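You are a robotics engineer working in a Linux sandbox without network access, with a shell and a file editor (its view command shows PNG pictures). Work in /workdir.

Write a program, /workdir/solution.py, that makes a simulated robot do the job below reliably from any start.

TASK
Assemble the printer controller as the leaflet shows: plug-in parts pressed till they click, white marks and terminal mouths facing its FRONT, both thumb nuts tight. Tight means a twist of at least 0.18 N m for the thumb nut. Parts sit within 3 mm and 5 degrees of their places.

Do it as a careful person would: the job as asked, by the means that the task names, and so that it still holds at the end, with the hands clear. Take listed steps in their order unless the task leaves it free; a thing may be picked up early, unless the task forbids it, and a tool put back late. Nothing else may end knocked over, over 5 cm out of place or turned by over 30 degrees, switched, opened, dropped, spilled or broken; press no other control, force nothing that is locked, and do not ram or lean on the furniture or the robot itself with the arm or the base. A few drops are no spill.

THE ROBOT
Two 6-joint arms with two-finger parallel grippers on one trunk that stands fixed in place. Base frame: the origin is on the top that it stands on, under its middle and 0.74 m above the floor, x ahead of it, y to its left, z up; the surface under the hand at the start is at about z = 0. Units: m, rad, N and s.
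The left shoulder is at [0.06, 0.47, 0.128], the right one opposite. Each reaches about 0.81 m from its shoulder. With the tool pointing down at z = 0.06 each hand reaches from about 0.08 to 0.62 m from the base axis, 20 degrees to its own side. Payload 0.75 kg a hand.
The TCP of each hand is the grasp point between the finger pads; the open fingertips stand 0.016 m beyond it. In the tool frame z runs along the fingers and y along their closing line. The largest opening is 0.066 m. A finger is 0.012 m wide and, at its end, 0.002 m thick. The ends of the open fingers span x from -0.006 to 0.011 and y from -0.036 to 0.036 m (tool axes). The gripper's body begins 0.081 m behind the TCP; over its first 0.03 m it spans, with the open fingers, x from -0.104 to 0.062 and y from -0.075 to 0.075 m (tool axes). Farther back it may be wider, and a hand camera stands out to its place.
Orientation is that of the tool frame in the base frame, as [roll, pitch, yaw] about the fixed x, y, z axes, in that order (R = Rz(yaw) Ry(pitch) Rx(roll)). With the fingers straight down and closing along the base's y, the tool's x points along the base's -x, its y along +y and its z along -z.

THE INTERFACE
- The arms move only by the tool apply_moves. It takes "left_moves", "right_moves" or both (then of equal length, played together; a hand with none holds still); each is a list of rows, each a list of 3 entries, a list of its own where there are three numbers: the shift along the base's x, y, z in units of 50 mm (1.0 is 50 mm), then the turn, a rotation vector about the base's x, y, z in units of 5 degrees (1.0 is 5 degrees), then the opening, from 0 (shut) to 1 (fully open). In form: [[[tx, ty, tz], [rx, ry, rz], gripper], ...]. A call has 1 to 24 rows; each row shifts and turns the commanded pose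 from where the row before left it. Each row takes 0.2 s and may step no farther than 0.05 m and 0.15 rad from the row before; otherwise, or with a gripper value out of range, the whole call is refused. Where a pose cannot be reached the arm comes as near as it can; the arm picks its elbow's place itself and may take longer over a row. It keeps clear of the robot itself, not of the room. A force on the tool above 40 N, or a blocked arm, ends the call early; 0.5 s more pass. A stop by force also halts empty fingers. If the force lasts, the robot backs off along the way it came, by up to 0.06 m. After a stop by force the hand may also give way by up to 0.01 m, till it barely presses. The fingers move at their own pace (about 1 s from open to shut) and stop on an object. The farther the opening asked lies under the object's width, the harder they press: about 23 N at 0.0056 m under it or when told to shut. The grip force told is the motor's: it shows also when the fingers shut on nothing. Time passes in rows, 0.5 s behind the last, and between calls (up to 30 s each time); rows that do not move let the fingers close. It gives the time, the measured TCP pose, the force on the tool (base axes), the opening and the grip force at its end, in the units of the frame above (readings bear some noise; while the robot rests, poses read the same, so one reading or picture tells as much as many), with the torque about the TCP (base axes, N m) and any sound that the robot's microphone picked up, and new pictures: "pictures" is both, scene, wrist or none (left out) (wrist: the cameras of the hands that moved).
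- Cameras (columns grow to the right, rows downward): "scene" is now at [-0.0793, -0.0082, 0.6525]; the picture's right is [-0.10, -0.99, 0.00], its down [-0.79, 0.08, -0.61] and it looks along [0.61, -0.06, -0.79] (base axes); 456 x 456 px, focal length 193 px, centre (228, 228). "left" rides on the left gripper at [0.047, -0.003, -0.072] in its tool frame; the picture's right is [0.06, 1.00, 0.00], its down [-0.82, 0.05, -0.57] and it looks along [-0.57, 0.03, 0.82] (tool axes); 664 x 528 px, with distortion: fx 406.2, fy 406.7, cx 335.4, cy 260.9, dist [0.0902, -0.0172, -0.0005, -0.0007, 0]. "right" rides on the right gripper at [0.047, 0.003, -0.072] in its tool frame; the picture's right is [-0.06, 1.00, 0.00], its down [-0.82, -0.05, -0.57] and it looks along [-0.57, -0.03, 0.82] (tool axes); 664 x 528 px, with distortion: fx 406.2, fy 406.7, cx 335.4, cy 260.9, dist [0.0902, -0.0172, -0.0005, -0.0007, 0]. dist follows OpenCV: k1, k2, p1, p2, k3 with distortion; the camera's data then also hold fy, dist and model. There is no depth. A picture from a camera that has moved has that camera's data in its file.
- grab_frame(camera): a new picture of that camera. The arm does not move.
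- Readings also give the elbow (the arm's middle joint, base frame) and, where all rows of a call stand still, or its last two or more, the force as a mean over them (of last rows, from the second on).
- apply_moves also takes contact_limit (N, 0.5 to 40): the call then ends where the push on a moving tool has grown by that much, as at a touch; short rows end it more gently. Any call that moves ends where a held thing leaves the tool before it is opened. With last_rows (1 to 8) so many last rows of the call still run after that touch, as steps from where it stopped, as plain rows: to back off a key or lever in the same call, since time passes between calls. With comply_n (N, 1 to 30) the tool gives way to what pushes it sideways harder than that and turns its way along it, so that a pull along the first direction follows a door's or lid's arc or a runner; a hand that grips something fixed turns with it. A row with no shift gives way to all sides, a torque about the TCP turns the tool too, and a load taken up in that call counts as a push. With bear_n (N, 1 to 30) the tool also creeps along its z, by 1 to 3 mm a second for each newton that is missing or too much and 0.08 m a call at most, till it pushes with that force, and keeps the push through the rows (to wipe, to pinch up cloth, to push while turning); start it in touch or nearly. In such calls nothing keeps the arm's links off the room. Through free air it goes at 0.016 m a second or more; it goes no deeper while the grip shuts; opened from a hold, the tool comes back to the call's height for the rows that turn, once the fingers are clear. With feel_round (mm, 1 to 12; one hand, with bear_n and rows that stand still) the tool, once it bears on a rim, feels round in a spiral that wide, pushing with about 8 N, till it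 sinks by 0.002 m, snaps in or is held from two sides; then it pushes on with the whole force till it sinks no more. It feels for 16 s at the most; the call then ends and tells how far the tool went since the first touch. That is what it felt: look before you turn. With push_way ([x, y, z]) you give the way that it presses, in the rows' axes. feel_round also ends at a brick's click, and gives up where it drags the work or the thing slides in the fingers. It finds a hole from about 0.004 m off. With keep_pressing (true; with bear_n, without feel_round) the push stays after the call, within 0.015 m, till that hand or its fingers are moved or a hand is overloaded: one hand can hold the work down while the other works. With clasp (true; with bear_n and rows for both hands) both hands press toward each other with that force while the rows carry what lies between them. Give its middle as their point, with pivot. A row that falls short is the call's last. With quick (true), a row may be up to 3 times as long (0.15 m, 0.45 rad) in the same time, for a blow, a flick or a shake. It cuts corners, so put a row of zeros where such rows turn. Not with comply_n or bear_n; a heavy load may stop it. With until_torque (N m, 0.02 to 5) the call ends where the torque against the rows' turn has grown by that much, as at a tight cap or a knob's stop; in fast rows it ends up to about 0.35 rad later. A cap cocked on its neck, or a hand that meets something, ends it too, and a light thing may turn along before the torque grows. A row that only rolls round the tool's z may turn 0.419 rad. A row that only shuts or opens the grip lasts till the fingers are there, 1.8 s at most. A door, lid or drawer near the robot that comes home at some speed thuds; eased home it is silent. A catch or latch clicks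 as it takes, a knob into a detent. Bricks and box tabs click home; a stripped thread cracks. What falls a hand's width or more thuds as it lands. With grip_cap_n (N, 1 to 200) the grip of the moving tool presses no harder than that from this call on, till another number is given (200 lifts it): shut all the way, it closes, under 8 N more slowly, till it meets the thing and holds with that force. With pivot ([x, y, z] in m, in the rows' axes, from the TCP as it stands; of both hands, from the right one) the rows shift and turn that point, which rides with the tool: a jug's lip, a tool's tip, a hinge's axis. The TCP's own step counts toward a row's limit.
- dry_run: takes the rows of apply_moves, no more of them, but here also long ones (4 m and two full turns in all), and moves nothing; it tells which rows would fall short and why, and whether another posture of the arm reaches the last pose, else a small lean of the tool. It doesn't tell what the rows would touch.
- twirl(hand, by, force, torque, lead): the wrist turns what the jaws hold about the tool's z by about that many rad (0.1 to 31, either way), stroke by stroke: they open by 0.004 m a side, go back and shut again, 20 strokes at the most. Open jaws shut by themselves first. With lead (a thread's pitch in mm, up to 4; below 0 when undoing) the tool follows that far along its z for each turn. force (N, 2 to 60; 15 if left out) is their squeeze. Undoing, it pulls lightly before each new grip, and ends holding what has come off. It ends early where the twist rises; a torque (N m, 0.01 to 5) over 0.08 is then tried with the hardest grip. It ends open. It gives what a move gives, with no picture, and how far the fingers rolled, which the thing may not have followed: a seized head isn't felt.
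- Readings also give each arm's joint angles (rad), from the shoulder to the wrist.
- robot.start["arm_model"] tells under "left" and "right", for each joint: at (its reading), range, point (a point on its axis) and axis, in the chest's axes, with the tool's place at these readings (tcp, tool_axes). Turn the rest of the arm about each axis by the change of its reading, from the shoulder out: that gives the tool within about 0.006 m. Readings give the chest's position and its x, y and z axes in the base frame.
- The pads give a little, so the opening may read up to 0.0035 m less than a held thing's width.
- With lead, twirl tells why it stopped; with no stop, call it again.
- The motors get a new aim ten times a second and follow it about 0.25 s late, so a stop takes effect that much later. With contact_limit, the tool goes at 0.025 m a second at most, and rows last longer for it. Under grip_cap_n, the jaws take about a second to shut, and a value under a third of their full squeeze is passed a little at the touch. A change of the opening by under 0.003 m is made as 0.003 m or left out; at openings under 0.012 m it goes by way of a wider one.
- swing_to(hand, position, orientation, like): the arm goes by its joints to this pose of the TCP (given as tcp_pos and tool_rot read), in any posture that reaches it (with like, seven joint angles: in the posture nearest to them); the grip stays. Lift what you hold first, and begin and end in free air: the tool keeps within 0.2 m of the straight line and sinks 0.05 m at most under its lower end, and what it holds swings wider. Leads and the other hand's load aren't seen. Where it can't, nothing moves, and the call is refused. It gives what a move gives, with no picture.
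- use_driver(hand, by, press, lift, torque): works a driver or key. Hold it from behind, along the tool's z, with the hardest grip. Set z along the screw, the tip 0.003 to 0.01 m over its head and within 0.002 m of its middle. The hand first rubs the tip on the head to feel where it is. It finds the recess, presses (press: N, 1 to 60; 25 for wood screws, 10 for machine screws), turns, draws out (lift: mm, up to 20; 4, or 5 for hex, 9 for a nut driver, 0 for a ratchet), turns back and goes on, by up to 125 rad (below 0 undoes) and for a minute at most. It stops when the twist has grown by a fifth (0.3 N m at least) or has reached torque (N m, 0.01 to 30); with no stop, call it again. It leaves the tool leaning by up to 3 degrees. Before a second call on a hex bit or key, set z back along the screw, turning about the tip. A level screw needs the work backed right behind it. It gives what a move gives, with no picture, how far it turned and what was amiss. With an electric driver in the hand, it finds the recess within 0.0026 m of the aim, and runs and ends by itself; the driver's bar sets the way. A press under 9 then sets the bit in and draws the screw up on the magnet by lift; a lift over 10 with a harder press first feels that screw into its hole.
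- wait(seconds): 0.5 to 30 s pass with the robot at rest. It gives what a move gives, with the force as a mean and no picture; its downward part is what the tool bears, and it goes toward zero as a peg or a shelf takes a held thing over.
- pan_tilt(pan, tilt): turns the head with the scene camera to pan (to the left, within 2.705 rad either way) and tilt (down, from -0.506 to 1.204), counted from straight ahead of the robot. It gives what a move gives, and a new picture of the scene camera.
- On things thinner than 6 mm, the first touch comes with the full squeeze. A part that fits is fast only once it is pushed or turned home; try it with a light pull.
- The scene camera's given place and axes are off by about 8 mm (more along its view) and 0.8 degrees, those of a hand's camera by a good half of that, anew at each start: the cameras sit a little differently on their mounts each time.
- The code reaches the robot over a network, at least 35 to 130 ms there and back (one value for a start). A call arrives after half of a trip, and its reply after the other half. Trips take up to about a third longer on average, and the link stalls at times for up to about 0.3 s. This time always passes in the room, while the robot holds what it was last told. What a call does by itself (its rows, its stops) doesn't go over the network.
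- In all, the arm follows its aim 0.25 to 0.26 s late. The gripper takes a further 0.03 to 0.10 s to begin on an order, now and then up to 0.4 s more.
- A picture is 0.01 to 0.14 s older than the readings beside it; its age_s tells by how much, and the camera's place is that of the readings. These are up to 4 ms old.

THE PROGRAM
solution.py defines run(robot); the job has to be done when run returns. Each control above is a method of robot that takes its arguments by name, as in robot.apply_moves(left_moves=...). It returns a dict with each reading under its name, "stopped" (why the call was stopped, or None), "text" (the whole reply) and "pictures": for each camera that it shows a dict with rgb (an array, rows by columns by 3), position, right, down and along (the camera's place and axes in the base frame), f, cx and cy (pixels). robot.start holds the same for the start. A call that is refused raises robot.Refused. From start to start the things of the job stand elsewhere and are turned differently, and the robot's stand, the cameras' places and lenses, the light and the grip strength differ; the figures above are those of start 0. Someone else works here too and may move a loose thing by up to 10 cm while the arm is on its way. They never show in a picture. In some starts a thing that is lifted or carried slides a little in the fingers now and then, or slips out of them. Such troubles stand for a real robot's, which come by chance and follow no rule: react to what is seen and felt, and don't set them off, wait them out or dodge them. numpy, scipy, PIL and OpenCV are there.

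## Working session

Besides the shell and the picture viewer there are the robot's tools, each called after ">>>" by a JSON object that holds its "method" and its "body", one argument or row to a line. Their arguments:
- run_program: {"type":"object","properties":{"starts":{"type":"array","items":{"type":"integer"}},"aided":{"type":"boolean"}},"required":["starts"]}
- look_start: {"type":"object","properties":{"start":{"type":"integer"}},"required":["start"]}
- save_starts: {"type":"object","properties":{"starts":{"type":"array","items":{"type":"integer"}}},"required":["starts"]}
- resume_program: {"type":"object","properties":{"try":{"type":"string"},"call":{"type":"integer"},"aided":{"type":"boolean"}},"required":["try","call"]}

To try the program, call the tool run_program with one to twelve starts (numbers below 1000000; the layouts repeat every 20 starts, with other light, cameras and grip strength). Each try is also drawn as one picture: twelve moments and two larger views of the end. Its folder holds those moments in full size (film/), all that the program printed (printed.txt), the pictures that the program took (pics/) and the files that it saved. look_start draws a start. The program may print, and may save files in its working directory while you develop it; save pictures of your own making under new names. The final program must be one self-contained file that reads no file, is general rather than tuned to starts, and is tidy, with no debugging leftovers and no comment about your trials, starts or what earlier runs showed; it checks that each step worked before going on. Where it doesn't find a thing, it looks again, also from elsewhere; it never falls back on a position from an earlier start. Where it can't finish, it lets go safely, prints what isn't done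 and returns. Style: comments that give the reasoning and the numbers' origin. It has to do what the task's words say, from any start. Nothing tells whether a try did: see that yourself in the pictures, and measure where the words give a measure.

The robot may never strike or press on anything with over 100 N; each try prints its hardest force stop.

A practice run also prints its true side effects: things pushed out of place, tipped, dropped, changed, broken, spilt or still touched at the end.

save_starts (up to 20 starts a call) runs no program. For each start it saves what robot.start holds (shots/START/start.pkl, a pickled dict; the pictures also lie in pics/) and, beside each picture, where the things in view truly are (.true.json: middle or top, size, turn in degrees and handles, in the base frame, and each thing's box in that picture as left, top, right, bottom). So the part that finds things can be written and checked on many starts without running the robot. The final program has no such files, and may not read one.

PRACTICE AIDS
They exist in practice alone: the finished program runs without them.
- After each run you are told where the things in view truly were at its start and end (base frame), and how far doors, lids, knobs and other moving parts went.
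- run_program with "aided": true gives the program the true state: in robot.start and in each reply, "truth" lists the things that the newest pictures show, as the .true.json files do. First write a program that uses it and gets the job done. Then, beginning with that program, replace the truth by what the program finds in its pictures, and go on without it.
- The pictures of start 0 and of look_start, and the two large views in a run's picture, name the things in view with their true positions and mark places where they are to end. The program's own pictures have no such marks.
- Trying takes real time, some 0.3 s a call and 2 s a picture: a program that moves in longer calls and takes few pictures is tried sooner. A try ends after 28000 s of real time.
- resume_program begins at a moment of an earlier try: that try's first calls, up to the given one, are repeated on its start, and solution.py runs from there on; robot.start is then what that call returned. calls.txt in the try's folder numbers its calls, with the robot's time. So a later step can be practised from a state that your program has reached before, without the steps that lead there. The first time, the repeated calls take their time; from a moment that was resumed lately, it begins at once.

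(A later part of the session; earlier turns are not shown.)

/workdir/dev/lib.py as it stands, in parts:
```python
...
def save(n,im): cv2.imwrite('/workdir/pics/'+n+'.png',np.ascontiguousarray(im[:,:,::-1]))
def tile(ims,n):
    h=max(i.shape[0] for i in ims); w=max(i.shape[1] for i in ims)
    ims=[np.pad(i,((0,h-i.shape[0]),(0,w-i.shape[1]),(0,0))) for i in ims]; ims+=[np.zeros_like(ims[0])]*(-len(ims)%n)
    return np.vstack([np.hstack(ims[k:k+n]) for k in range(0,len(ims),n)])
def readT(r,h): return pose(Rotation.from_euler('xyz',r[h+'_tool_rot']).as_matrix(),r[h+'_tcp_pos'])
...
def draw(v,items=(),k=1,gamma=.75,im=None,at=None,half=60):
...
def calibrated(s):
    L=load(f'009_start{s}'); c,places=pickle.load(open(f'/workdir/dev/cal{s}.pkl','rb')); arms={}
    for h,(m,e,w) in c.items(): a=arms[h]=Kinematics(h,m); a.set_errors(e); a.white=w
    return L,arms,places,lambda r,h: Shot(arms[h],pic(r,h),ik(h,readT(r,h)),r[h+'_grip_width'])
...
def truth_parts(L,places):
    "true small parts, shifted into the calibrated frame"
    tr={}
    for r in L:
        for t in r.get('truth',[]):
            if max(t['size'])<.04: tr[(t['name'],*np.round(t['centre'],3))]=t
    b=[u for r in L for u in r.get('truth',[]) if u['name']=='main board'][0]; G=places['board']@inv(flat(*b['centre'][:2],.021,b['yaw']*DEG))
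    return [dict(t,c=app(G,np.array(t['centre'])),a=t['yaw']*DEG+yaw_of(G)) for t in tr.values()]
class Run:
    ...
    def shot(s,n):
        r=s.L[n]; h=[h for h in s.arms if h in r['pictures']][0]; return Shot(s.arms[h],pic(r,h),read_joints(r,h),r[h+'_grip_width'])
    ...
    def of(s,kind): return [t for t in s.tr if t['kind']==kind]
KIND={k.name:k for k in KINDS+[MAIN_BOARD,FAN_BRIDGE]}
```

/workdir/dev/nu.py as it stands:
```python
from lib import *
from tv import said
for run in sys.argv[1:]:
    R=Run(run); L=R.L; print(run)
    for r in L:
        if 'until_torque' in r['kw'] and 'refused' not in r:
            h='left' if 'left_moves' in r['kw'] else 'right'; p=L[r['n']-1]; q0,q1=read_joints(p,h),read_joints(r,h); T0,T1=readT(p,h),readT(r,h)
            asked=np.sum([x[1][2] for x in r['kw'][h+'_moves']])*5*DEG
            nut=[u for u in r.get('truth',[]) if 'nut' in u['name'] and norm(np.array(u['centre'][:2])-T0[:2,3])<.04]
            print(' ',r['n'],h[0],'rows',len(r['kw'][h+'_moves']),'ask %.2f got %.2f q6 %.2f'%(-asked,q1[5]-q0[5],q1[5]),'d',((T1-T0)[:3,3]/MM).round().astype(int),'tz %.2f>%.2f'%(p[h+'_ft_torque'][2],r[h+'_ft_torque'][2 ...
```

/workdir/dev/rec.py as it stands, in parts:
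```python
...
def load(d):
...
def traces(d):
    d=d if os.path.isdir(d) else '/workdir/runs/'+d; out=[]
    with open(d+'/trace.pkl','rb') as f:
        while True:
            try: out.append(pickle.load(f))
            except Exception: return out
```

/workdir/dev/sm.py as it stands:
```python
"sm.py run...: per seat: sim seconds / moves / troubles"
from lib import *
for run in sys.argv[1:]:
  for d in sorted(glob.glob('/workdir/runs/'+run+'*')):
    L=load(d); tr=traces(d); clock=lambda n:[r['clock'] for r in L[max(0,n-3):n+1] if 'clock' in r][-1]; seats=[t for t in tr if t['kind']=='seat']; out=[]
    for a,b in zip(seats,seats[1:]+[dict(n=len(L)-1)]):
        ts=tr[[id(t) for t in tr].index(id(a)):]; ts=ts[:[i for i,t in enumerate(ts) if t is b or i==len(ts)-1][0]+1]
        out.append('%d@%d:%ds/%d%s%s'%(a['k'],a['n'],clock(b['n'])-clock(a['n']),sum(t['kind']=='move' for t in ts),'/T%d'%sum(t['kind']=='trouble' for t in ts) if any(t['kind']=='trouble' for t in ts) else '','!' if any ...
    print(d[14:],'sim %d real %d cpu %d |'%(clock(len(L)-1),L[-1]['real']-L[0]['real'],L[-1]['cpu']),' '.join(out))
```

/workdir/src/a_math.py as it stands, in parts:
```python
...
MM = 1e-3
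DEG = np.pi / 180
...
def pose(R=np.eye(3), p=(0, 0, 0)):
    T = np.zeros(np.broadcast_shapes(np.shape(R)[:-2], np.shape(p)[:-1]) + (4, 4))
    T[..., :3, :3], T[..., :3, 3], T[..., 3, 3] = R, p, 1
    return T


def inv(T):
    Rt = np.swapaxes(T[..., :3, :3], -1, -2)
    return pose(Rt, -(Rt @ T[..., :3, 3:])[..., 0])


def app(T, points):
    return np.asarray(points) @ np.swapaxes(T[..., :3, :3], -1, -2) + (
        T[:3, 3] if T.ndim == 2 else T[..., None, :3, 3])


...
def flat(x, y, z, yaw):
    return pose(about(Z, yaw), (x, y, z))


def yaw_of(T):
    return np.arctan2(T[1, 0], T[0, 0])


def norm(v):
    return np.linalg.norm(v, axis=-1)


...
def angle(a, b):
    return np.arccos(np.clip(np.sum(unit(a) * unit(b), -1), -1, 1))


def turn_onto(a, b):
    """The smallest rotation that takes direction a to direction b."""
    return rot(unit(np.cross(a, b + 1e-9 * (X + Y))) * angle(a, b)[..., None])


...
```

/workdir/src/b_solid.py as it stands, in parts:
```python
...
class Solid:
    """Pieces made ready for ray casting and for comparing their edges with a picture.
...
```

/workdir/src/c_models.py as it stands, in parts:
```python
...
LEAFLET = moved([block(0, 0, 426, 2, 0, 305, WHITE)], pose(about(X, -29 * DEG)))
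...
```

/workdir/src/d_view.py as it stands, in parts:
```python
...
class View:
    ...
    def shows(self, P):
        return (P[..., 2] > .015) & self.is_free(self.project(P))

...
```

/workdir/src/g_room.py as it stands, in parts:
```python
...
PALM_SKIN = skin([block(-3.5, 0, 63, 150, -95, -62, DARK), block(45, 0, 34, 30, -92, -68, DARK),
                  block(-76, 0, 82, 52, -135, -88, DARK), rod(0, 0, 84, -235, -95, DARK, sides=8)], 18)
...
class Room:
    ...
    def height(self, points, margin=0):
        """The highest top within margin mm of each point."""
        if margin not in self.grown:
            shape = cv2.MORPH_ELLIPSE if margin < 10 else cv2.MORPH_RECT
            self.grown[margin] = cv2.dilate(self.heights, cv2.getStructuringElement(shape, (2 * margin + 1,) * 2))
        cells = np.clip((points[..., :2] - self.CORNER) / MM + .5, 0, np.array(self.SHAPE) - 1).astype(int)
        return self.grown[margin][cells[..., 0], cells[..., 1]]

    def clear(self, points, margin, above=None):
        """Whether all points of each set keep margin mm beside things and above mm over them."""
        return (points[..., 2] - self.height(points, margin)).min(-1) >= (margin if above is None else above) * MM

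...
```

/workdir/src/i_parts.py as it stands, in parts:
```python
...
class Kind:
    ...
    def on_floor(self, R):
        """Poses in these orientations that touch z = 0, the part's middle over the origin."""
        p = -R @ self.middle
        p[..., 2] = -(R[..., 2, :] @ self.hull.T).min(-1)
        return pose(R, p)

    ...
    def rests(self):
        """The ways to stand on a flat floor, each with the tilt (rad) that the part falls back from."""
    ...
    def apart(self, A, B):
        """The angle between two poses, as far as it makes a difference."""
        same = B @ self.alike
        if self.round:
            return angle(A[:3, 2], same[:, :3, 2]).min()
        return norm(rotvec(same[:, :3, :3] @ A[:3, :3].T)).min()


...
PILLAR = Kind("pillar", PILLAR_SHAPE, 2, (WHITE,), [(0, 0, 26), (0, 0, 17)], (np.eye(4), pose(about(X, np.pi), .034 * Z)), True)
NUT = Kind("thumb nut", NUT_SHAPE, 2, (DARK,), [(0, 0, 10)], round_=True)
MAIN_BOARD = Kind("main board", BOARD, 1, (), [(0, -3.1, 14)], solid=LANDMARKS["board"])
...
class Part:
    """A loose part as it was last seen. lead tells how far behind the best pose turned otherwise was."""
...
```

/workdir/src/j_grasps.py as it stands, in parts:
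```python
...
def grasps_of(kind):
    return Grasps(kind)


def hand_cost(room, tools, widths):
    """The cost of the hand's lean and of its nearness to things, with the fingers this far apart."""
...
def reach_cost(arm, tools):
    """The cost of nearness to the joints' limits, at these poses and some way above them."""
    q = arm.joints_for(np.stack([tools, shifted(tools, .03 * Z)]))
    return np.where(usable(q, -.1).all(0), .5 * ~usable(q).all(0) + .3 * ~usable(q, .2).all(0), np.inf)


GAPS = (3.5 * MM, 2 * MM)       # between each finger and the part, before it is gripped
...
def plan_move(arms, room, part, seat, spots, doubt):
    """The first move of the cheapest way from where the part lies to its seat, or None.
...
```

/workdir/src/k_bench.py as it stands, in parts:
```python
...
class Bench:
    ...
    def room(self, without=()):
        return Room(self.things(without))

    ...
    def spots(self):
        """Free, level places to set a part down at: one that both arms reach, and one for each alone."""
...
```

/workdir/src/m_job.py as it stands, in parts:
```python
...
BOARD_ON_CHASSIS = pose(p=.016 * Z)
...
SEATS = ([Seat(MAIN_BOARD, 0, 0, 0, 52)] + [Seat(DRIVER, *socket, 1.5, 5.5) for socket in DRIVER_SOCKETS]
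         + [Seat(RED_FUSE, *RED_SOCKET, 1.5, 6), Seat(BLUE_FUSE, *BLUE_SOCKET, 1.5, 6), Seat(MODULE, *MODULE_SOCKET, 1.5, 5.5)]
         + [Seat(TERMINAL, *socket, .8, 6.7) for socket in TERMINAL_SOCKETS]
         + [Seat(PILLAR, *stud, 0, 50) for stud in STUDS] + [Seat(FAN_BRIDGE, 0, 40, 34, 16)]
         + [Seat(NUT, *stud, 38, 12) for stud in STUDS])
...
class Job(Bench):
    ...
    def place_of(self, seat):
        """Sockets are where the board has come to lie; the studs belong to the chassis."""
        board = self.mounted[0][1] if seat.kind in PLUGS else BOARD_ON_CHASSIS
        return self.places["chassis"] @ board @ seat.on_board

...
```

```bash
cd /workdir/dev; python nu.py 025_start1 025_start8 025_start13 2>&1 | cut -c1-135 | awk '{ if ($0 ~ /^025/ || $0 ~ /torque|left the|force/ || prev ~ /torque/ || $0 ~ /d \[ *-?[4-9]/ || $0 ~ /d \[.* -?[4-9] /) print; prev=$0 }' | head -70; python sm.py 025
```

```text
025_start1
  2397 l rows 24 ask 2.84 got 2.82 q6 0.02 d [ 1 -4 -1] tz 0.02>0.09 w 24.7>24.7 G 34 z 65 
  2441 l rows 24 ask 2.84 got 2.28 q6 -0.53 d [ 2 -3  0] tz 0.04>-0.29 w 24.8>24.8 G 33 z 63  the torque grew by the amount asked; the 
  2442 l rows 8 ask 0.20 got 0.08 q6 -0.45 d [0 0 0] tz -0.29>-0.02 w 24.8>24.7 G 33 z 63  the torque grew by the amount asked; the 
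  2491 r rows 20 ask 5.60 got 5.60 q6 2.79 d [-1  0 -2] tz 0.03>0.03 w 24.8>24.8 G 33 z 68 
  2571 r rows 24 ask 2.74 got 1.78 q6 1.82 d [ 0 -2 -1] tz 0.04>-0.19 w 24.7>24.7 G 33 z 63  the torque grew by the amount asked; the 
  2572 r rows 8 ask 0.20 got 0.01 q6 1.83 d [0 0 0] tz -0.19>-0.04 w 24.7>24.7 G 33 z 63  the torque grew by the amount asked; the 
025_start8
  2525 l rows 24 ask 2.84 got 2.85 q6 0.07 d [-4  6 -1] tz -0.07>0.10 w 24.1>23.9 G 27  
  2526 l rows 24 ask 2.73 got 2.71 q6 2.78 d [ 7 -5 -1] tz 0.10>0.09 w 23.9>23.9 G 27  
  2537 l rows 24 ask 2.85 got 2.86 q6 0.07 d [-2  4 -1] tz 0.00>0.02 w 24.4>24.4 G 27  
  2550 l rows 24 ask 2.84 got 2.85 q6 0.07 d [-3  4 -1] tz -0.03>0.05 w 24.6>24.4 G 27  
  2551 l rows 24 ask 2.72 got 2.72 q6 2.79 d [ 4 -3 -1] tz 0.05>-0.02 w 24.4>24.4 G 27  
  2563 l rows 24 ask 2.85 got 2.83 q6 0.04 d [-2  4 -1] tz -0.03>0.22 w 24.1>24.1 G 27  
  2564 l rows 24 ask 2.73 got 2.00 q6 2.04 d [16  7  0] tz 0.22>-0.02 w 24.1>0.0 G 27   the held thing left the tool; the command
  2579 l rows 24 ask 2.86 got 0.17 q6 -2.62 d [ 0 -3  0] tz -0.02>-0.30 w 24.1>22.9 G 27   the torque grew by the amount asked; the 
  2580 l rows 8 ask 0.20 got 0.15 q6 -2.48 d [-1 -2  0] tz -0.30>0.16 w 22.9>21.2 G 27  
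  2594 l rows 24 ask 2.87 got 0.67 q6 -2.16 d [-5 -9  1] tz 0.05>-0.03 w 23.7>0.0 G 27   the held thing left the tool; the command
  3754 l rows 24 ask 2.85 got 1.34 q6 -1.46 d [-15  -5   1] tz 0.05>-0.05 w 24.6>0.0 G 27   the torque grew by the amount asked; the 
  3755 l rows 8 ask 0.20 got 0.20 q6 -1.26 d [-1 -1  0] tz -0.05>-0.01 w 0.0>0.0 G 20  
  3769 l rows 24 ask 2.86 got 0.74 q6 -2.06 d [-6 -8  0] tz 0.01>0.00 w 24.6>17.6 G 28   the torque grew by the amount asked; the 
  3770 l rows 8 ask 0.20 got 0.17 q6 -1.90 d [-3 -4  1] tz 0.00>-0.03 w 17.6>0.0 G 27   the held thing left the tool; the command
  3784 l rows 24 ask 2.86 got 0.31 q6 -2.48 d [-2 -9  2] tz -0.03>-0.04 w 24.4>0.0 G 27   the torque grew by the amount asked; the 
  3785 l rows 8 ask 0.20 got 0.19 q6 -2.29 d [-2  1  2] tz -0.04>0.05 w 0.0>0.0 G 13  
025_start13
  1997 r rows 24 ask 2.86 got 1.67 q6 -1.13 d [ 2 -2 -1] tz 0.01>-0.13 w 25.1>24.3 G 24   the torque grew by the amount asked; the 
  1998 r rows 8 ask 0.20 got 0.17 q6 -0.96 d [ 0 -2  0] tz -0.13>0.15 w 24.3>23.6 G 24  
  2012 r rows 24 ask 2.87 got 1.16 q6 -1.66 d [14 -7  0] tz -0.01>0.02 w 24.3>0.0 G 23   the force on the tool passed its limit at
  2027 r rows 24 ask 2.86 got 0.92 q6 -1.88 d [15 -2 -1] tz -0.02>-0.01 w 24.3>0.0 G 24   the held thing left the tool; the command
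  2041 r rows 24 ask 2.86 got 0.90 q6 -1.90 d [15 -3  0] tz -0.05>-0.05 w 24.3>0.0 G 24   the held thing left the tool; the command
  2056 r rows 24 ask 2.86 got 1.51 q6 -1.29 d [ 14 -11  -1] tz 0.00>0.00 w 24.3>0.0 G 24   the held thing left the tool; the command
  2090 r rows 14 ask 1.67 got 0.37 q6 0.06 d [ 1  1 -1] tz -0.01>-0.20 w 25.1>24.3 G 24   the torque grew by the amount asked; the 
  2091 r rows 8 ask 0.20 got 0.03 q6 0.09 d [0 0 0] tz -0.20>-0.03 w 24.3>24.3 G 24   the torque grew by the amount asked; the 
  2163 l rows 19 ask 5.14 got 5.15 q6 2.80 d [-1  0 -2] tz 0.00>0.01 w 24.3>24.3 G 24  
  2252 l rows 24 ask 2.74 got 1.74 q6 1.76 d [-3  1 -1] tz 0.05>-0.19 w 24.7>24.7 G 24   the torque grew by the amount asked; the 
  2253 l rows 8 ask 0.20 got 0.01 q6 1.78 d [0 0 0] tz -0.19>-0.07 w 24.7>24.7 G 24   the torque grew by the amount asked; the 
025_start1 sim 5439 real 7976 cpu 368 | 0@101:84s/1 1@145:87s/1 2@185:77s/1 3@225:111s/1 4@276:98s/1 5@320:152s/2 6@397:928s/11/T5 7@831:1037s/11/T10! 8@1322:102s/1 9@1370:270s/3/T2 10@1502:141s/2 11@1579:245s/3/T1 12@1697:1002s/14/T15! 13@2134:92s/1 14@2184:89s/1 15@2230:82s/1 16@2277:306s/2 17@2450:238s/1
025_start10 sim 5944 real 9011 cpu 468 | 0@101:82s/1 1@147:90s/1 2@195:97s/1 3@246:88s/1 4@290:100s/1 5@341:96s/1 6@392:190s/2/T1 7@488:772s/9/T3 8@848:177s/1 9@924:311s/4/T2 10@1069:1352s/14/T9! 11@1711:168s/2 12@1798:256s/3/T1 13@1932:94s/1 14@1983:1122s/0/T15! 15@2430:77s/1 16@2484:303s/2 17@2642:279s/1
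025_start13 sim 4645 real 7068 cpu 291 | 0@101:87s/1 1@145:106s/1 2@194:107s/1 3@249:82s/1 4@295:83s/1 5@343:108s/1 6@395:517s/7/T1 7@648:1107s/13/T7! 8@1150:125s/1 9@1208:160s/2 10@1287:159s/2 11@1378:186s/2 12@1472:612s/8/T3 13@1754:89s/1 14@1800:86s/1 15@1847:88s/1 16@1899:338s/2 17@2100:311s/2
025_start2 sim 9547 real 12516 cpu 881 | 0@99:94s/1 1@154:162s/2 2@234:127s/1 3@292:85s/1 4@341:93s/1 5@391:142s/2 6@457:3758s/13/T8! 7@2056:1006s/14/T12! 8@2499:101s/1 9@2546:189s/2 10@2640:167s/2 11@2737:319s/3/T2 12@2890:191s/3 13@2999:130s/1 14@3064:96s/1 15@3115:78s/1 16@3159:1429s/12/T13! 17@3909:1077s/0/T15!
025_start4 sim 195 real 222 cpu 29 | 
025_start8 sim 8399 real 13477 cpu 692 | 0@98:182s/2/T1 1@188:164s/2 2@257:88s/1 3@304:90s/1 4@348:97s/1 5@390:702s/10/T2 6@732:413s/6/T1 7@939:1376s/13/T9 8@1560:154s/2 9@1632:305s/4/T1 10@1774:351s/5/T2 11@1943:293s/4/T1 12@2071:211s/3/T1 13@2180:118s/1 14@2242:184s/2/T1 15@2335:75s/1 16@2383:2068s/14/T13! 17@3589:1240s/1/T15!
```

```bash
cd /workdir/dev; ls ../runs/025_start10; cat > t1.py <<'E'
from lib import *
R=Run('025_start10'); L=R.L
for n in (2632,2633,2634,2640,2660):
    for t in L[n].get('truth',[]):
        if 'nut' in t['name']: print(n,t)
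print(L[2633]['text']); 
for run in ('025_start10','025_start8','025_start13','025_start1'):
    R=Run(run); L=R.L; S={t['n']:t for t in R.of('send')}; out=[]
    for r in L:
        if 'until_torque' in r['kw'] and 'refused' not in r and not r['stopped']:
            h='left' if 'left_moves' in r['kw'] else 'right'; t=S[r['n']]; T=readT(r,h)
            if 'until_torque' in L[r['n']+1]['kw'] and len(r['kw'][h+'_moves'])==24 and t['aim'][5]-t['q'][5]>1: out.append((np.nan,-np.array(r[h+'_ft_torque'])@T[:3,2],r[h+'_ft_torque'][2])); continue
            out.append(((t['aim'][5]-t['q'][5])*1e3,-np.array(r[h+'_ft_torque'])@T[:3,2],r[h+'_ft_torque'][2]))
    print(run); print(np.array(out).T)
E
python t1.py | cut -c1-420
```

```text
calls.txt
film
film.png
pics
printed.txt
rec.pkl
solution.py
trace.pkl
2632 {'name': 'thumb nut', 'centre': [0.387, 0.082, 0.071], 'size': [0.026, 0.026, 0.015], 'yaw': -130.0, 'tilt': 0, 'foot_top_z': [0.063, 0.078]}
2633 {'name': 'thumb nut', 'centre': [0.387, 0.082, 0.07], 'size': [0.026, 0.026, 0.015], 'yaw': 97.0, 'tilt': 0, 'foot_top_z': [0.063, 0.078]}
2634 {'name': 'thumb nut', 'centre': [0.387, 0.082, 0.07], 'size': [0.026, 0.026, 0.015], 'yaw': 95.0, 'tilt': 0, 'foot_top_z': [0.063, 0.078]}
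2660 {'name': 'thumb nut', 'centre': [0.387, 0.082, 0.07], 'size': [0.026, 0.026, 0.015], 'yaw': 95.0, 'tilt': 0, 'foot_top_z': [0.063, 0.078]}
clock: 5651.1
left_tcp_pos: [0.3852, 0.0803, 0.0863]
left_tool_rot: [-3.126, 0.033, 2.749]
left_wrist_force: [2.7, -3.2, 1.8]
left_ft_torque: [0.08, 0.2, -0.28]
left_grip_width: 0.0248
left_grasp_force: 33.0
left_joint angles: [0.876, 0.552, 0.0, 1.244, -0.002, 1.312, 0.482]
left_elbow: [0.193, 0.31, 0.3529]
right_tcp_pos: [0.2964, -0.4712, 0.2535]
right_tool_rot: [-3.141, 0.012, 3.138]
right_wrist_force: [-0.6, 0.4, -0.4]
right_ft_torque: [0.0, -0.03, 0.0]
right_grip_width: 0.066
right_grasp_force: 0.1
right_joint angles: [-0.005, -0.41, 0.0, 1.894, 0.0, 1.646, -0.003]
right_elbow: [-0.0051, -0.4701, 0.4271]
left joints allow a turn about the tool's z of: [3.491, -2.443]
chest position: [-0.0, -0.0002, 0.1279]
chest axes: [[1.0, 0.0, 0.0], [0.0, 1.0, 0.0], [0.0, 0.0, 1.0]]
head pan, tilt: [-0.002, 1.049]
stops so far: 5, the hardest at 44 N
stopped in row 21 (left hand): the torque grew by the amount asked; the commanded pose is now the measured one
025_start10
[[ 9.52  7.06  4.34  0.25   nan  7.36   nan  4.39   nan  6.41 10.81  6.87 12.78  5.68  9.78   nan  8.83   nan  7.07   nan 14.14   nan 15.12   nan 14.32]
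 [ 0.08  0.04  0.01  0.05  0.07  0.02  0.01  0.05  0.07  0.11  0.06  0.    0.   -0.03  0.06  0.03  0.05  0.04  0.02  0.08  0.04  0.07  0.06  0.15  0.07]
 [ 0.08  0.04  0.01  0.05  0.07  0.02  0.01  0.05  0.07  0.11  0.05  0.    0.01 -0.01  0.08  0.02  0.06  0.03  0.03  0.08  0.05  0.07  0.08  0.15  0.06]]
025_start8
[[ 7.81 21.03 18.13   nan 13.03   nan 21.61   nan 10.41   nan 14.34   nan -0.04 53.85  3.99 20.41  8.19   nan  9.23   nan 11.21   nan 10.41   nan 16.48   nan 11.06   nan 34.39  4.35  6.72]
 [-0.    0.03  0.06  0.07  0.06  0.09  0.09  0.03 -0.    0.05 -0.01  0.22 -0.    0.13 -0.01  0.05  0.    0.04  0.05  0.05  0.03  0.06  0.03  0.01  0.04  0.04  0.04 -0.01  0.3  -0.01  0.04]
 [-0.02  0.02  0.04  0.06  0.06  0.1   0.09  0.02 -0.01  0.05 -0.02  0.22  0.    0.16 -0.03  0.02  0.    0.01  0.02  0.07  0.01  0.08  0.04  0.    0.02  0.05  0.03  0.01  0.31 -0.01  0.05]]
025_start13
[[11.75  1.39  3.4   7.01   nan  8.8    nan  5.52   nan  3.68 28.92  7.44  3.89  4.42  0.97 -1.98  0.2    nan  7.96   nan  7.36   nan -6.31   nan -0.92   nan]
 [ 0.07  0.09  0.08  0.07 -0.    0.07  0.04  0.03  0.05  0.05  0.16  0.02  0.04  0.04 -0.02  0.01  0.04  0.02  0.02  0.03  0.05  0.07  0.03  0.07 -0.02  0.05]
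 [ 0.08  0.1   0.1   0.08 -0.02  0.08  0.03  0.04  0.04  0.06  0.15  0.03  0.05  0.05 -0.02  0.01  0.03  0.03  0.01  0.04  0.04  0.06  0.03  0.05 -0.02  0.05]]
025_start1
[[-11.27   4.91   6.33    nan  -0.58    nan   7.37    nan  10.21    nan  -0.69  10.73   5.39  -2.78    nan  -1.41    nan   5.08    nan  -0.22    nan]
 [  0.07   0.04   0.05   0.06  -0.     0.08   0.05   0.11   0.04   0.1    0.07   0.04   0.06   0.06   0.03   0.01   0.05   0.1    0.02   0.02   0.03]
 [  0.05   0.01   0.04   0.07  -0.02   0.09   0.03   0.15   0.03   0.11   0.06   0.03   0.05   0.06   0.04   0.01   0.05   0.1    0.02   0.02   0.04]]
```

```bash
cd /workdir/dev; cat > t2.py <<'E'
from lib import *
import json
for s in range(20):
    f=glob.glob(f'/workdir/shots/{s}/pics/*scene*.true.json')
    if not f: print(s,'none'); continue
    T={}
    for g in glob.glob(f'/workdir/shots/{s}/pics/*.true.json'):
        d=json.load(open(g)); d=d if isinstance(d,list) else d.get('things',d)
        for t in d: T[t['name'],tuple(t['centre'])]=t
    print(s,' | '.join('%s %s t%d z%.0f'%(t['name'][:6],np.round(np.array(t['centre'][:2])*1000).astype(int),t['tilt'],t['foot_top_z'][0]*1000) for t in T.values() if 'pillar' in t['name'] or 'nut' in t['name']))
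E
python t2.py; ls ../shots ../shots/5 ../shots/5/pics; cat oor.py | head -20
```

```text
0 bridge [ 475 -210] t0 z9 | bridge [ 329 -163] t0 z9
1 bridge [ 341 -208] t0 z9 | thumb  [ 421 -261] t0 z9
2 bridge [470  44] t0 z9 | bridge [ 393 -191] t0 z9
3 bridge [ 414 -164] t0 z9 | bridge [ 345 -139] t0 z9
4 bridge [ 432 -132] t0 z9 | bridge [427 -80] t0 z9 | thumb  [ 393 -190] t0 z9
5 bridge [ 507 -104] t90 z-3 | thumb  [ 440 -265] t0 z9 | thumb  [ 440 -325] t0 z9
6 bridge [479 113] t0 z9 | bridge [ 342 -130] t0 z9
7 bridge [ 399 -148] t0 z9 | bridge [458  34] t0 z9
8 bridge [478  65] t0 z9 | bridge [ 330 -135] t0 z9
9 bridge [472 122] t0 z9 | bridge [486 -48] t0 z9
10 bridge [506  91] t58 z-1 | bridge [ 295 -195] t0 z9
11 bridge [ 459 -152] t0 z9 | bridge [463  44] t0 z9
12 bridge [ 428 -168] t0 z9 | bridge [ 321 -136] t0 z9
13 bridge [ 390 -160] t0 z9 | bridge [ 398 -205] t0 z9
14 bridge [ 481 -192] t0 z9 | bridge [444 -28] t0 z9
15 bridge [472 136] t0 z9 | bridge [ 475 -157] t0 z9
16 bridge [478 -95] t0 z9 | bridge [507  -9] t69 z-2
17 bridge [ 347 -138] t0 z9 | bridge [ 425 -145] t0 z9
18 bridge [464  29] t0 z9 | thumb  [ 440 -265] t0 z9 | thumb  [ 459 -377] t52 z-7
19 bridge [ 314 -131] t0 z9 | bridge [459 -55] t0 z9 | thumb  [ 440 -265] t0 z9
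../shots:
0
1
10
11
12
13
14
15
16
17
18
19
2
3
4
5
6
7
8
9

../shots/5:
pics
start.pkl

../shots/5/pics:
000_left.json
000_left.png
000_left.true.json
000_right.json
000_right.png
000_right.true.json
000_scene.json
000_scene.png
000_scene.true.json
from lib import *
from tv import said
import collections
ok=[];bad=[]
for run in ['025_start%d'%s for s in (1,2,4,8,10,13)]:
    for t in traces(run):
        if t['kind']=='send':
            if "robot's body" in t['reply']: bad.append((t['side'],t['q'],t['aim']))
            elif not t['stopped']: ok.append((t['side'],t['q']))
def feats(side,q):
    T,ax,pts=chain(side,q); S=SHOULDER[side]
    P=app(T,hand_skin(.066)); d=norm(P[:,:2]-S[:2]); k=d.argmin()
    dp=norm(P[:,:2]); kp=dp.argmin()
    line=T[:3,3]-np.linspace(0,.2,21)[:,None]*T[:3,2]
    return np.r_[d[k],P[k,2],dp[kp],P[kp,2],norm(line[:,:2]-S[:2]).min(),norm(line[:,:2]).min(),norm(pts[3][:2]),q[2]],app(inv(T),P[k])
seen=set()
for s,q,a in bad:
    key=tuple(q.round(1))
    if key in seen: continue
    seen.add(key); f,p=feats(s,q); print(s,(f*[1e3]*1).round(0)[:7],q[2].round(2),(p*1e3).round(),q.round(2))
```

```bash
cd /workdir/dev; cat > t3.py <<'E'
from lib import *
# drops: the held thing left the tool
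for d in sorted(glob.glob('/workdir/runs/02[0-5]*')):
    try: L=load(d); tr=traces(d)
    except Exception: continue
    mv=[t for t in tr if t['kind']=='move']; gr=[t for t in tr if t['kind']=='gripped']; out=[]
    for r in L:
        if r.get('stopped') and 'left the tool' in r['stopped'] and 'until_torque' not in r['kw']:
            m=[t for t in mv if t['n']<r['n']]; g=[t for t in gr if t['n']<r['n']]
            if not m or not g: continue
            m,g=m[-1],g[-1]; h=m['side']; T=readT(r,h)
            out.append('%d %s +%.0fs z%.0f d%.0f'%(r['n'],m['name'][:6],r['clock']-L[g['n']]['clock'],T[2,3]/MM,norm((T-readT(L[g['n']],h))[:2,3])/MM))
    if mv: print(d[14:],len(gr),'grips |','; '.join(out))
E
python t3.py
```

```text
020_start2 7 grips | 
021_start6 3 grips | 
022_start6 8 grips | 
025_start1 42 grips | 1406 termin +50s z85 d164
025_start10 44 grips | 
025_start13 48 grips | 707 blue f +17s z126 d283; 1035 blue f +11s z102 d155
025_start2 50 grips | 3834 thumb  +24s z96 d208
025_start8 63 grips | 
```

```bash
cd /workdir/dev; cat > t4.py <<'E'
from lib import *
ims=[]
def best(shots,p,k=2):
    sc=[(norm(s.T[:3,3]-p),i) for i,s in enumerate(shots) if s.shows(app(inv(s.T),p[None]))[0]]
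    return [shots[i] for _,i in sorted(sc)[:k]]
R=Run('025_start10'); sh=[R.shot(n) for n in R.pics if 1983<n<2100]
P=[(n,T) for t in R.of('stock') if 1983<t['n']<2100 for n,T,*_ in t['parts'] if n=='pillar']; T=P[0][1]; print(app(inv(R.places['kit']),[app(T,[0,0,0]),app(T,[0,0,.034])])/MM, (inv(R.places['kit'])@R.leaflet)[:3,3]/MM)
for s in best(sh,app(T,PILLAR.middle),3): ims.append(draw(s,[(PILLAR.solid,T),(Solid(LEAFLET,2),R.leaflet)],2,at=app(T,PILLAR.middle),half=90))
for st,nm in ((16,'pillar'),(18,'nut')):
    L,arms,places,mk=calibrated(st); tp=[t for t in truth_parts(L,places) if nm in t['name'] and t['tilt']>20][0]; print(st,app(inv(places['kit']),tp['c'])/MM,tp['tilt'],(tp['a']-yaw_of(places['kit']))/DEG)
    sh=[mk(r,h) for r in L[1:] for h in ('left','right') if h in r['pictures']]
    for s in best(sh,tp['c'],3): ims.append(draw(s,[],2,at=tp['c'],half=90))
save('a',tile(ims,3))
E
python t4.py
```

```text
[[-91.74 153.65  -4.08]
 [-91.67 180.98  16.14]] [-18.57 185.19  -9.  ]
16 [  8.52 166.53   4.  ] 69 40.974818365697
18 [376.44 118.77   3.  ] 52 246.01059283828343
```

View /workdir/pics/a.png

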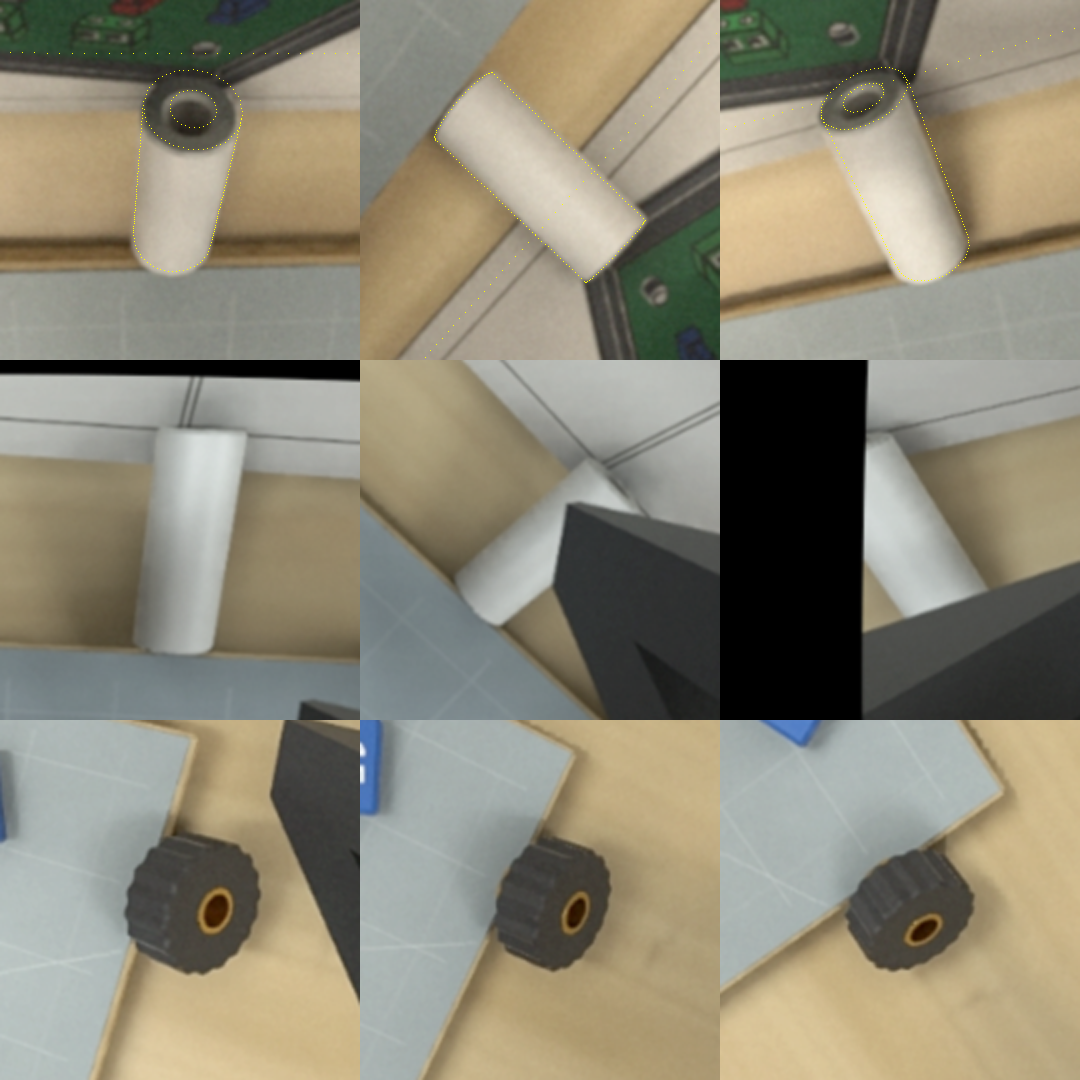

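```bash
cd /workdir/dev; ls /tmp/parts*.pkl; cat > t5.py <<'E'
from lib import *
class B(Job):
    def __init__(s,arms,places,parts,leaflet): s.arms,s.places,s.parts,s.leaflet,s.mounted,s.absent=arms,places,parts,leaflet,[],None
R=Run('025_start10')
P=[(n,T) for t in R.of('stock') if 1983<t['n']<2100 for n,T,*_ in t['parts'] if n=='pillar']; T=P[0][1]
b=B(R.arms,R.places,[],R.leaflet); room=b.room(); g=grasps_of(PILLAR)
tools=((T@PILLAR.turns)[:,None]@g.tools).reshape(-1,4,4); w=np.tile(g.widths,len(PILLAR.turns))
k=tools[:,2,2]<-.55; tools,w=tools[k],w[k]; print(len(tools))
rc=np.min([reach_cost(a,tools) for a in R.arms.values()],0); print('reach',np.isfinite(rc).sum(), [np.isfinite(reach_cost(a,tools)).sum() for a in R.arms.values()])
palm=app(tools,PALM_SKIN); fp=room.clear(palm,8,6); print('palm',fp.sum(),(fp&np.isfinite(rc)).sum())
hc=hand_cost(room,tools,w+2*GAPS[1]); print('hand',np.isfinite(hc).sum(),np.isfinite(hc+rc).sum())
k=np.isfinite(hc+rc); print(np.sort((hc+rc)[k])[:5])
print(plan_move(list(R.arms.values()),room,Part(PILLAR,T),b.place_of(SEATS[14]),b.spots(),0))
print([t['text'] for t in R.of('trouble') if t['n']>1983][:4]); print(app(T,PILLAR.middle), R.leaflet[:3,3])
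for rest,tip in PILLAR.rests: print(rest[:3,2],tip/DEG)
for rest,tip in NUT.rests: print(rest[:3,2],tip/DEG)
E
python t5.py; sed -n 1,129p ../src/a_math.py | grep -n -E "Q_LOW|Q_HIGH|HAND|SHOULDER|def " 
```

```text
/tmp/parts10.pkl
/tmp/parts13.pkl
/tmp/parts16.pkl
/tmp/parts18.pkl
/tmp/parts19.pkl
/tmp/parts2.pkl
/tmp/parts6.pkl
/tmp/parts8.pkl
12914
reach 3886 [np.int64(3502), np.int64(638)]
palm 924 814
hand 804 704
[0.04 0.04 0.04 0.04 0.04]
None
['there is no way to take the pillar', 'there is no way to take the pillar', 'there is no way to take the pillar', 'there is no way to take the pillar']
[0.51 0.09 0.02] [0.52 0.02 0.  ]
[ 0. -0.  1.] 22.13133642181807
[ 0.98 -0.2   0.  ] 11.249998657371325
[ 0. -0.  1.] 42.37696292687665
[ 0.  0. -1.] 58.863491820297014
[-0.98 -0.2  -0.  ] 11.239381754187098
18:def rot(vector):
23:def rotvec(R):
27:def about(axis, angle):
31:def pose(R=np.eye(3), p=(0, 0, 0)):
37:def inv(T):
42:def app(T, points):
47:def shifted(T, by):
51:def flat(x, y, z, yaw):
55:def yaw_of(T):
59:def norm(v):
63:def unit(v):
67:def angle(a, b):
71:def turn_onto(a, b):
76:def blend(A, B, shares):
86:SHOULDER = {"left": np.array([.06, .47, .128]), "right": np.array([.06, -.47, .128])}
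87:UPPER_ARM, FOREARM, HAND = np.array([.05955, 0, .3]), .3, .1998
89:Q_LOW = np.array([-2.97, -1.73, .5, -1.9, .3, -2.97])
90:Q_HIGH = np.array([2.97, 1.14, 3.02, 1.9, 2.12, 2.97])
94:def chain(side, q):
102:    elbow = SHOULDER[side] + frames[1] @ UPPER_ARM
104:    points = np.broadcast_arrays(SHOULDER[side], SHOULDER[side], elbow, wrist, wrist, wrist)
105:    return pose(R, wrist + HAND * axes[5]), np.stack(axes, -2), np.stack(points, -2)
108:def fk(side, q):
112:def jacobian(side, q, point=(0, 0, 0)):
117:def ik(side, T):
119:    w = T[..., :3, 3] - HAND * T[..., :3, 2] - SHOULDER[side]
```

```bash
cd /workdir/dev; cat > t6.py <<'E'
from lib import *
class B(Job):
    def __init__(s,arms,places,parts,leaflet): s.arms,s.places,s.parts,s.leaflet,s.mounted,s.absent=arms,places,parts,leaflet,[],None
def chain_of(b,part,seat,show=True):
    out=[]; arms=list(b.arms.values())
    for _ in range(6):
        m=plan_move(arms,b.room([part]),part,b.place_of(seat),b.spots(),0)
        if m is None: out.append('NONE'); break
        out.append('%.1f%s w%.0f %d>%d%s'%(m.cost,m.arm.side[0],m.width/MM,angle((m.start@m.grasp)[:3,2],-Z)/DEG,angle((m.end@m.grasp)[:3,2],-Z)/DEG,'!' if m.final else ' t%d'%(angle(m.end[:3,2],Z)/DEG)))
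        if m.final: break
        T=m.end; rest=min((r for r,_ in part.kind.rests),key=lambda r:angle(T[2,:3],(r@part.kind.turns)[:,2,:3]).min()); k=angle(T[2,:3],(rest@part.kind.turns)[:,2,:3]).argmin()
        R=turn_onto(T[:3,:3]@(rest@part.kind.turns[k])[2,:3],Z)@T[:3,:3]; mid=app(T,part.kind.middle); part=Part(part.kind,pose(p=[*mid[:2],b.room([part]).height(mid)])@part.kind.on_floor(R))
    return ' | '.join(out)
def bench(run,upto):
    R=Run(run); b=B(R.arms,{k:R.places[k] for k in('kit','chassis')},[],R.leaflet); b.mounted=[(MAIN_BOARD,BOARD_ON_CHASSIS)]
    for s in SEATS[1:upto]: b.mounted.append((s.kind,inv(b.places['chassis'])@b.place_of(s)))
    return R,b
if __name__=='__main__':
  for k in (14,17):
    R,b=bench('025_start10',k); seat=SEATS[k]; kind=seat.kind
    for rest,tip in kind.rests[1:]:
        for yaw in (0,60,120,200):
            t=time.time(); print(kind.name,rest[:3,2].round(),yaw,chain_of(b,Part(kind,flat(.3,-.25,.009,yaw*DEG)@rest),seat),'%.0fs'%(time.time()-t))
E
python t6.py
```

```text
pillar [ 1. -0.  0.] 0 3.7r w14 37>52! 3s
pillar [ 1. -0.  0.] 60 4.1r w14 38>52! 3s
pillar [ 1. -0.  0.] 120 3.9r w14 45>45! 3s
pillar [ 1. -0.  0.] 200 3.7r w14 37>52! 3s
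thumb nut [ 0.  0. -1.] 0 20.8r w26 0>0 t180 | 20.8l w26 0>0 t180 | 20.8l w26 0>0 t180 | 20.8l w26 0>0 t180 | 20.8l w26 0>0 t180 | 20.8l w26 0>0 t180 10s
thumb nut [ 0.  0. -1.] 60 20.8r w26 0>0 t180 | 20.8l w26 0>0 t180 | 20.8l w26 0>0 t180 | 20.8l w26 0>0 t180 | 20.8l w26 0>0 t180 | 20.8l w26 0>0 t180 10s
thumb nut [ 0.  0. -1.] 120 20.8r w26 0>0 t180 | 20.8l w26 0>0 t180 | 20.8l w26 0>0 t180 | 20.8l w26 0>0 t180 | 20.8l w26 0>0 t180 | 20.8l w26 0>0 t180 11s
thumb nut [ 0.  0. -1.] 200 20.8r w26 0>0 t180 | 20.8l w26 0>0 t180 | 20.8l w26 0>0 t180 | 20.8l w26 0>0 t180 | 20.8l w26 0>0 t180 | 20.8l w26 0>0 t180 10s
thumb nut [-1. -0. -0.] 0 3.8r w26 30>31 t27 | 0.3r w26 0>0! 3s
thumb nut [-1. -0. -0.] 60 4.1r w26 45>16 t27 | 0.3r w26 0>0! 3s
thumb nut [-1. -0. -0.] 120 4.0r w26 34>31 t27 | 0.3r w26 0>0! 2s
thumb nut [-1. -0. -0.] 200 3.8r w26 30>31 t27 | 0.3r w26 0>0! 3s
```

```bash
cd /workdir/dev; cat > t7.py <<'E'
from lib import *
import collections
S=collections.defaultdict(list)
for d in sorted(glob.glob('/workdir/runs/025*')):
    L=load(d); tr=traces(d); name=None; g=0
    for t in tr:
        if t['kind']=='move': name=t['name']; g=t['n']
        if t['kind']=='result':
            sn=any('snap' in l for r in L[g:t['n']] if 'text' in r for l in r['text'].splitlines() if l.startswith('heard')); k=KIND[name]
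            S[name,sn].append((t['agreed'],norm(t['off'][:2])/MM,t['off'][2]/MM,k.apart(t['T'],np.eye(4))/DEG))
for k,v in sorted(S.items()):
    v=np.array(v); print(k,len(v))
    if len(v)>14 and k[1]: print('   ',np.percentile(v,[0,10,50,90,100],axis=0).T.round(2).tolist())
    else: print('   ',' '.join('(%.2f %.1f %.1f %.0f)'%tuple(x) for x in v[np.argsort(-v[:,0])]))
E
python t7.py
```

```text
('blue fuse', False) 15
    (0.72 1.7 0.7 2) (0.71 1.7 2.6 5) (0.58 0.9 -3.0 2) (0.54 1.0 -3.5 1) (0.51 1.3 -1.7 1) (0.51 0.7 -1.5 5) (0.51 1.2 -3.0 7) (0.49 0.9 -2.2 2) (0.46 1.0 -0.1 2) (0.43 1.7 -3.2 1) (0.41 0.7 2.4 3) (0.41 0.9 6.4 2) (0.39 0.8 -0.8 3) (0.38 1.2 5.0 2) (0.30 0.7 3.6 1)
('fan bridge', False) 5
    (0.96 0.7 0.2 0) (0.91 0.3 -1.0 0) (0.90 0.7 0.1 1) (0.89 1.0 -0.3 1) (0.86 0.8 -6.9 5)
('main board', False) 5
    (0.75 0.2 0.1 0) (0.74 0.4 1.1 0) (0.74 0.8 -0.4 0) (0.73 0.3 -0.6 1) (0.69 0.3 -0.0 0)
('motor driver', True) 25
    [[0.65, 0.73, 0.81, 0.86, 0.89], [0.11, 0.16, 0.3, 0.58, 0.92], [-0.57, -0.42, 0.19, 0.54, 2.67], [0.26, 0.45, 1.07, 2.61, 5.89]]
('network module', True) 5
    (0.77 0.3 -0.1 3) (0.71 0.5 0.7 2) (0.69 0.1 -0.4 2) (0.68 0.2 0.7 3) (0.66 0.5 0.7 5)
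('pillar', False) 9
    (0.83 0.9 0.2 1) (0.82 0.3 -1.2 0) (0.81 0.4 -0.7 0) (0.81 0.9 -0.6 1) (0.80 0.5 -1.5 0) (0.80 0.3 0.2 0) (0.79 0.5 -1.7 1) (0.77 1.0 -0.5 1) (0.77 0.3 0.1 0)
('red fuse', False) 12
    (0.65 0.6 3.6 1) (0.60 0.9 -0.1 5) (0.60 1.4 3.3 5) (0.53 1.4 4.6 2) (0.52 2.0 1.9 3) (0.47 0.9 -1.9 9) (0.47 0.2 0.4 6) (0.44 0.7 2.0 1) (0.43 1.3 1.2 3) (0.43 0.1 0.4 2) (0.39 0.7 -2.5 11) (0.38 1.1 -2.6 1)
('red fuse', True) 4
    (0.65 0.4 -0.5 1) (0.62 0.3 -1.2 3) (0.61 1.0 -0.9 3) (0.56 0.1 -0.9 1)
('terminal block', True) 18
    [[0.54, 0.59, 0.7, 0.8, 0.81], [0.06, 0.13, 0.27, 0.55, 0.8], [-0.26, -0.21, 0.07, 0.61, 1.53], [0.8, 0.91, 1.86, 2.96, 3.17]]
('thumb nut', False) 7
    (0.79 0.3 -2.0 1) (0.73 0.6 -0.4 1) (0.73 0.7 0.4 2) (0.71 0.4 -0.5 1) (0.69 0.5 0.0 2) (0.68 0.3 -1.2 2) (0.56 0.5 -0.1 2)
```

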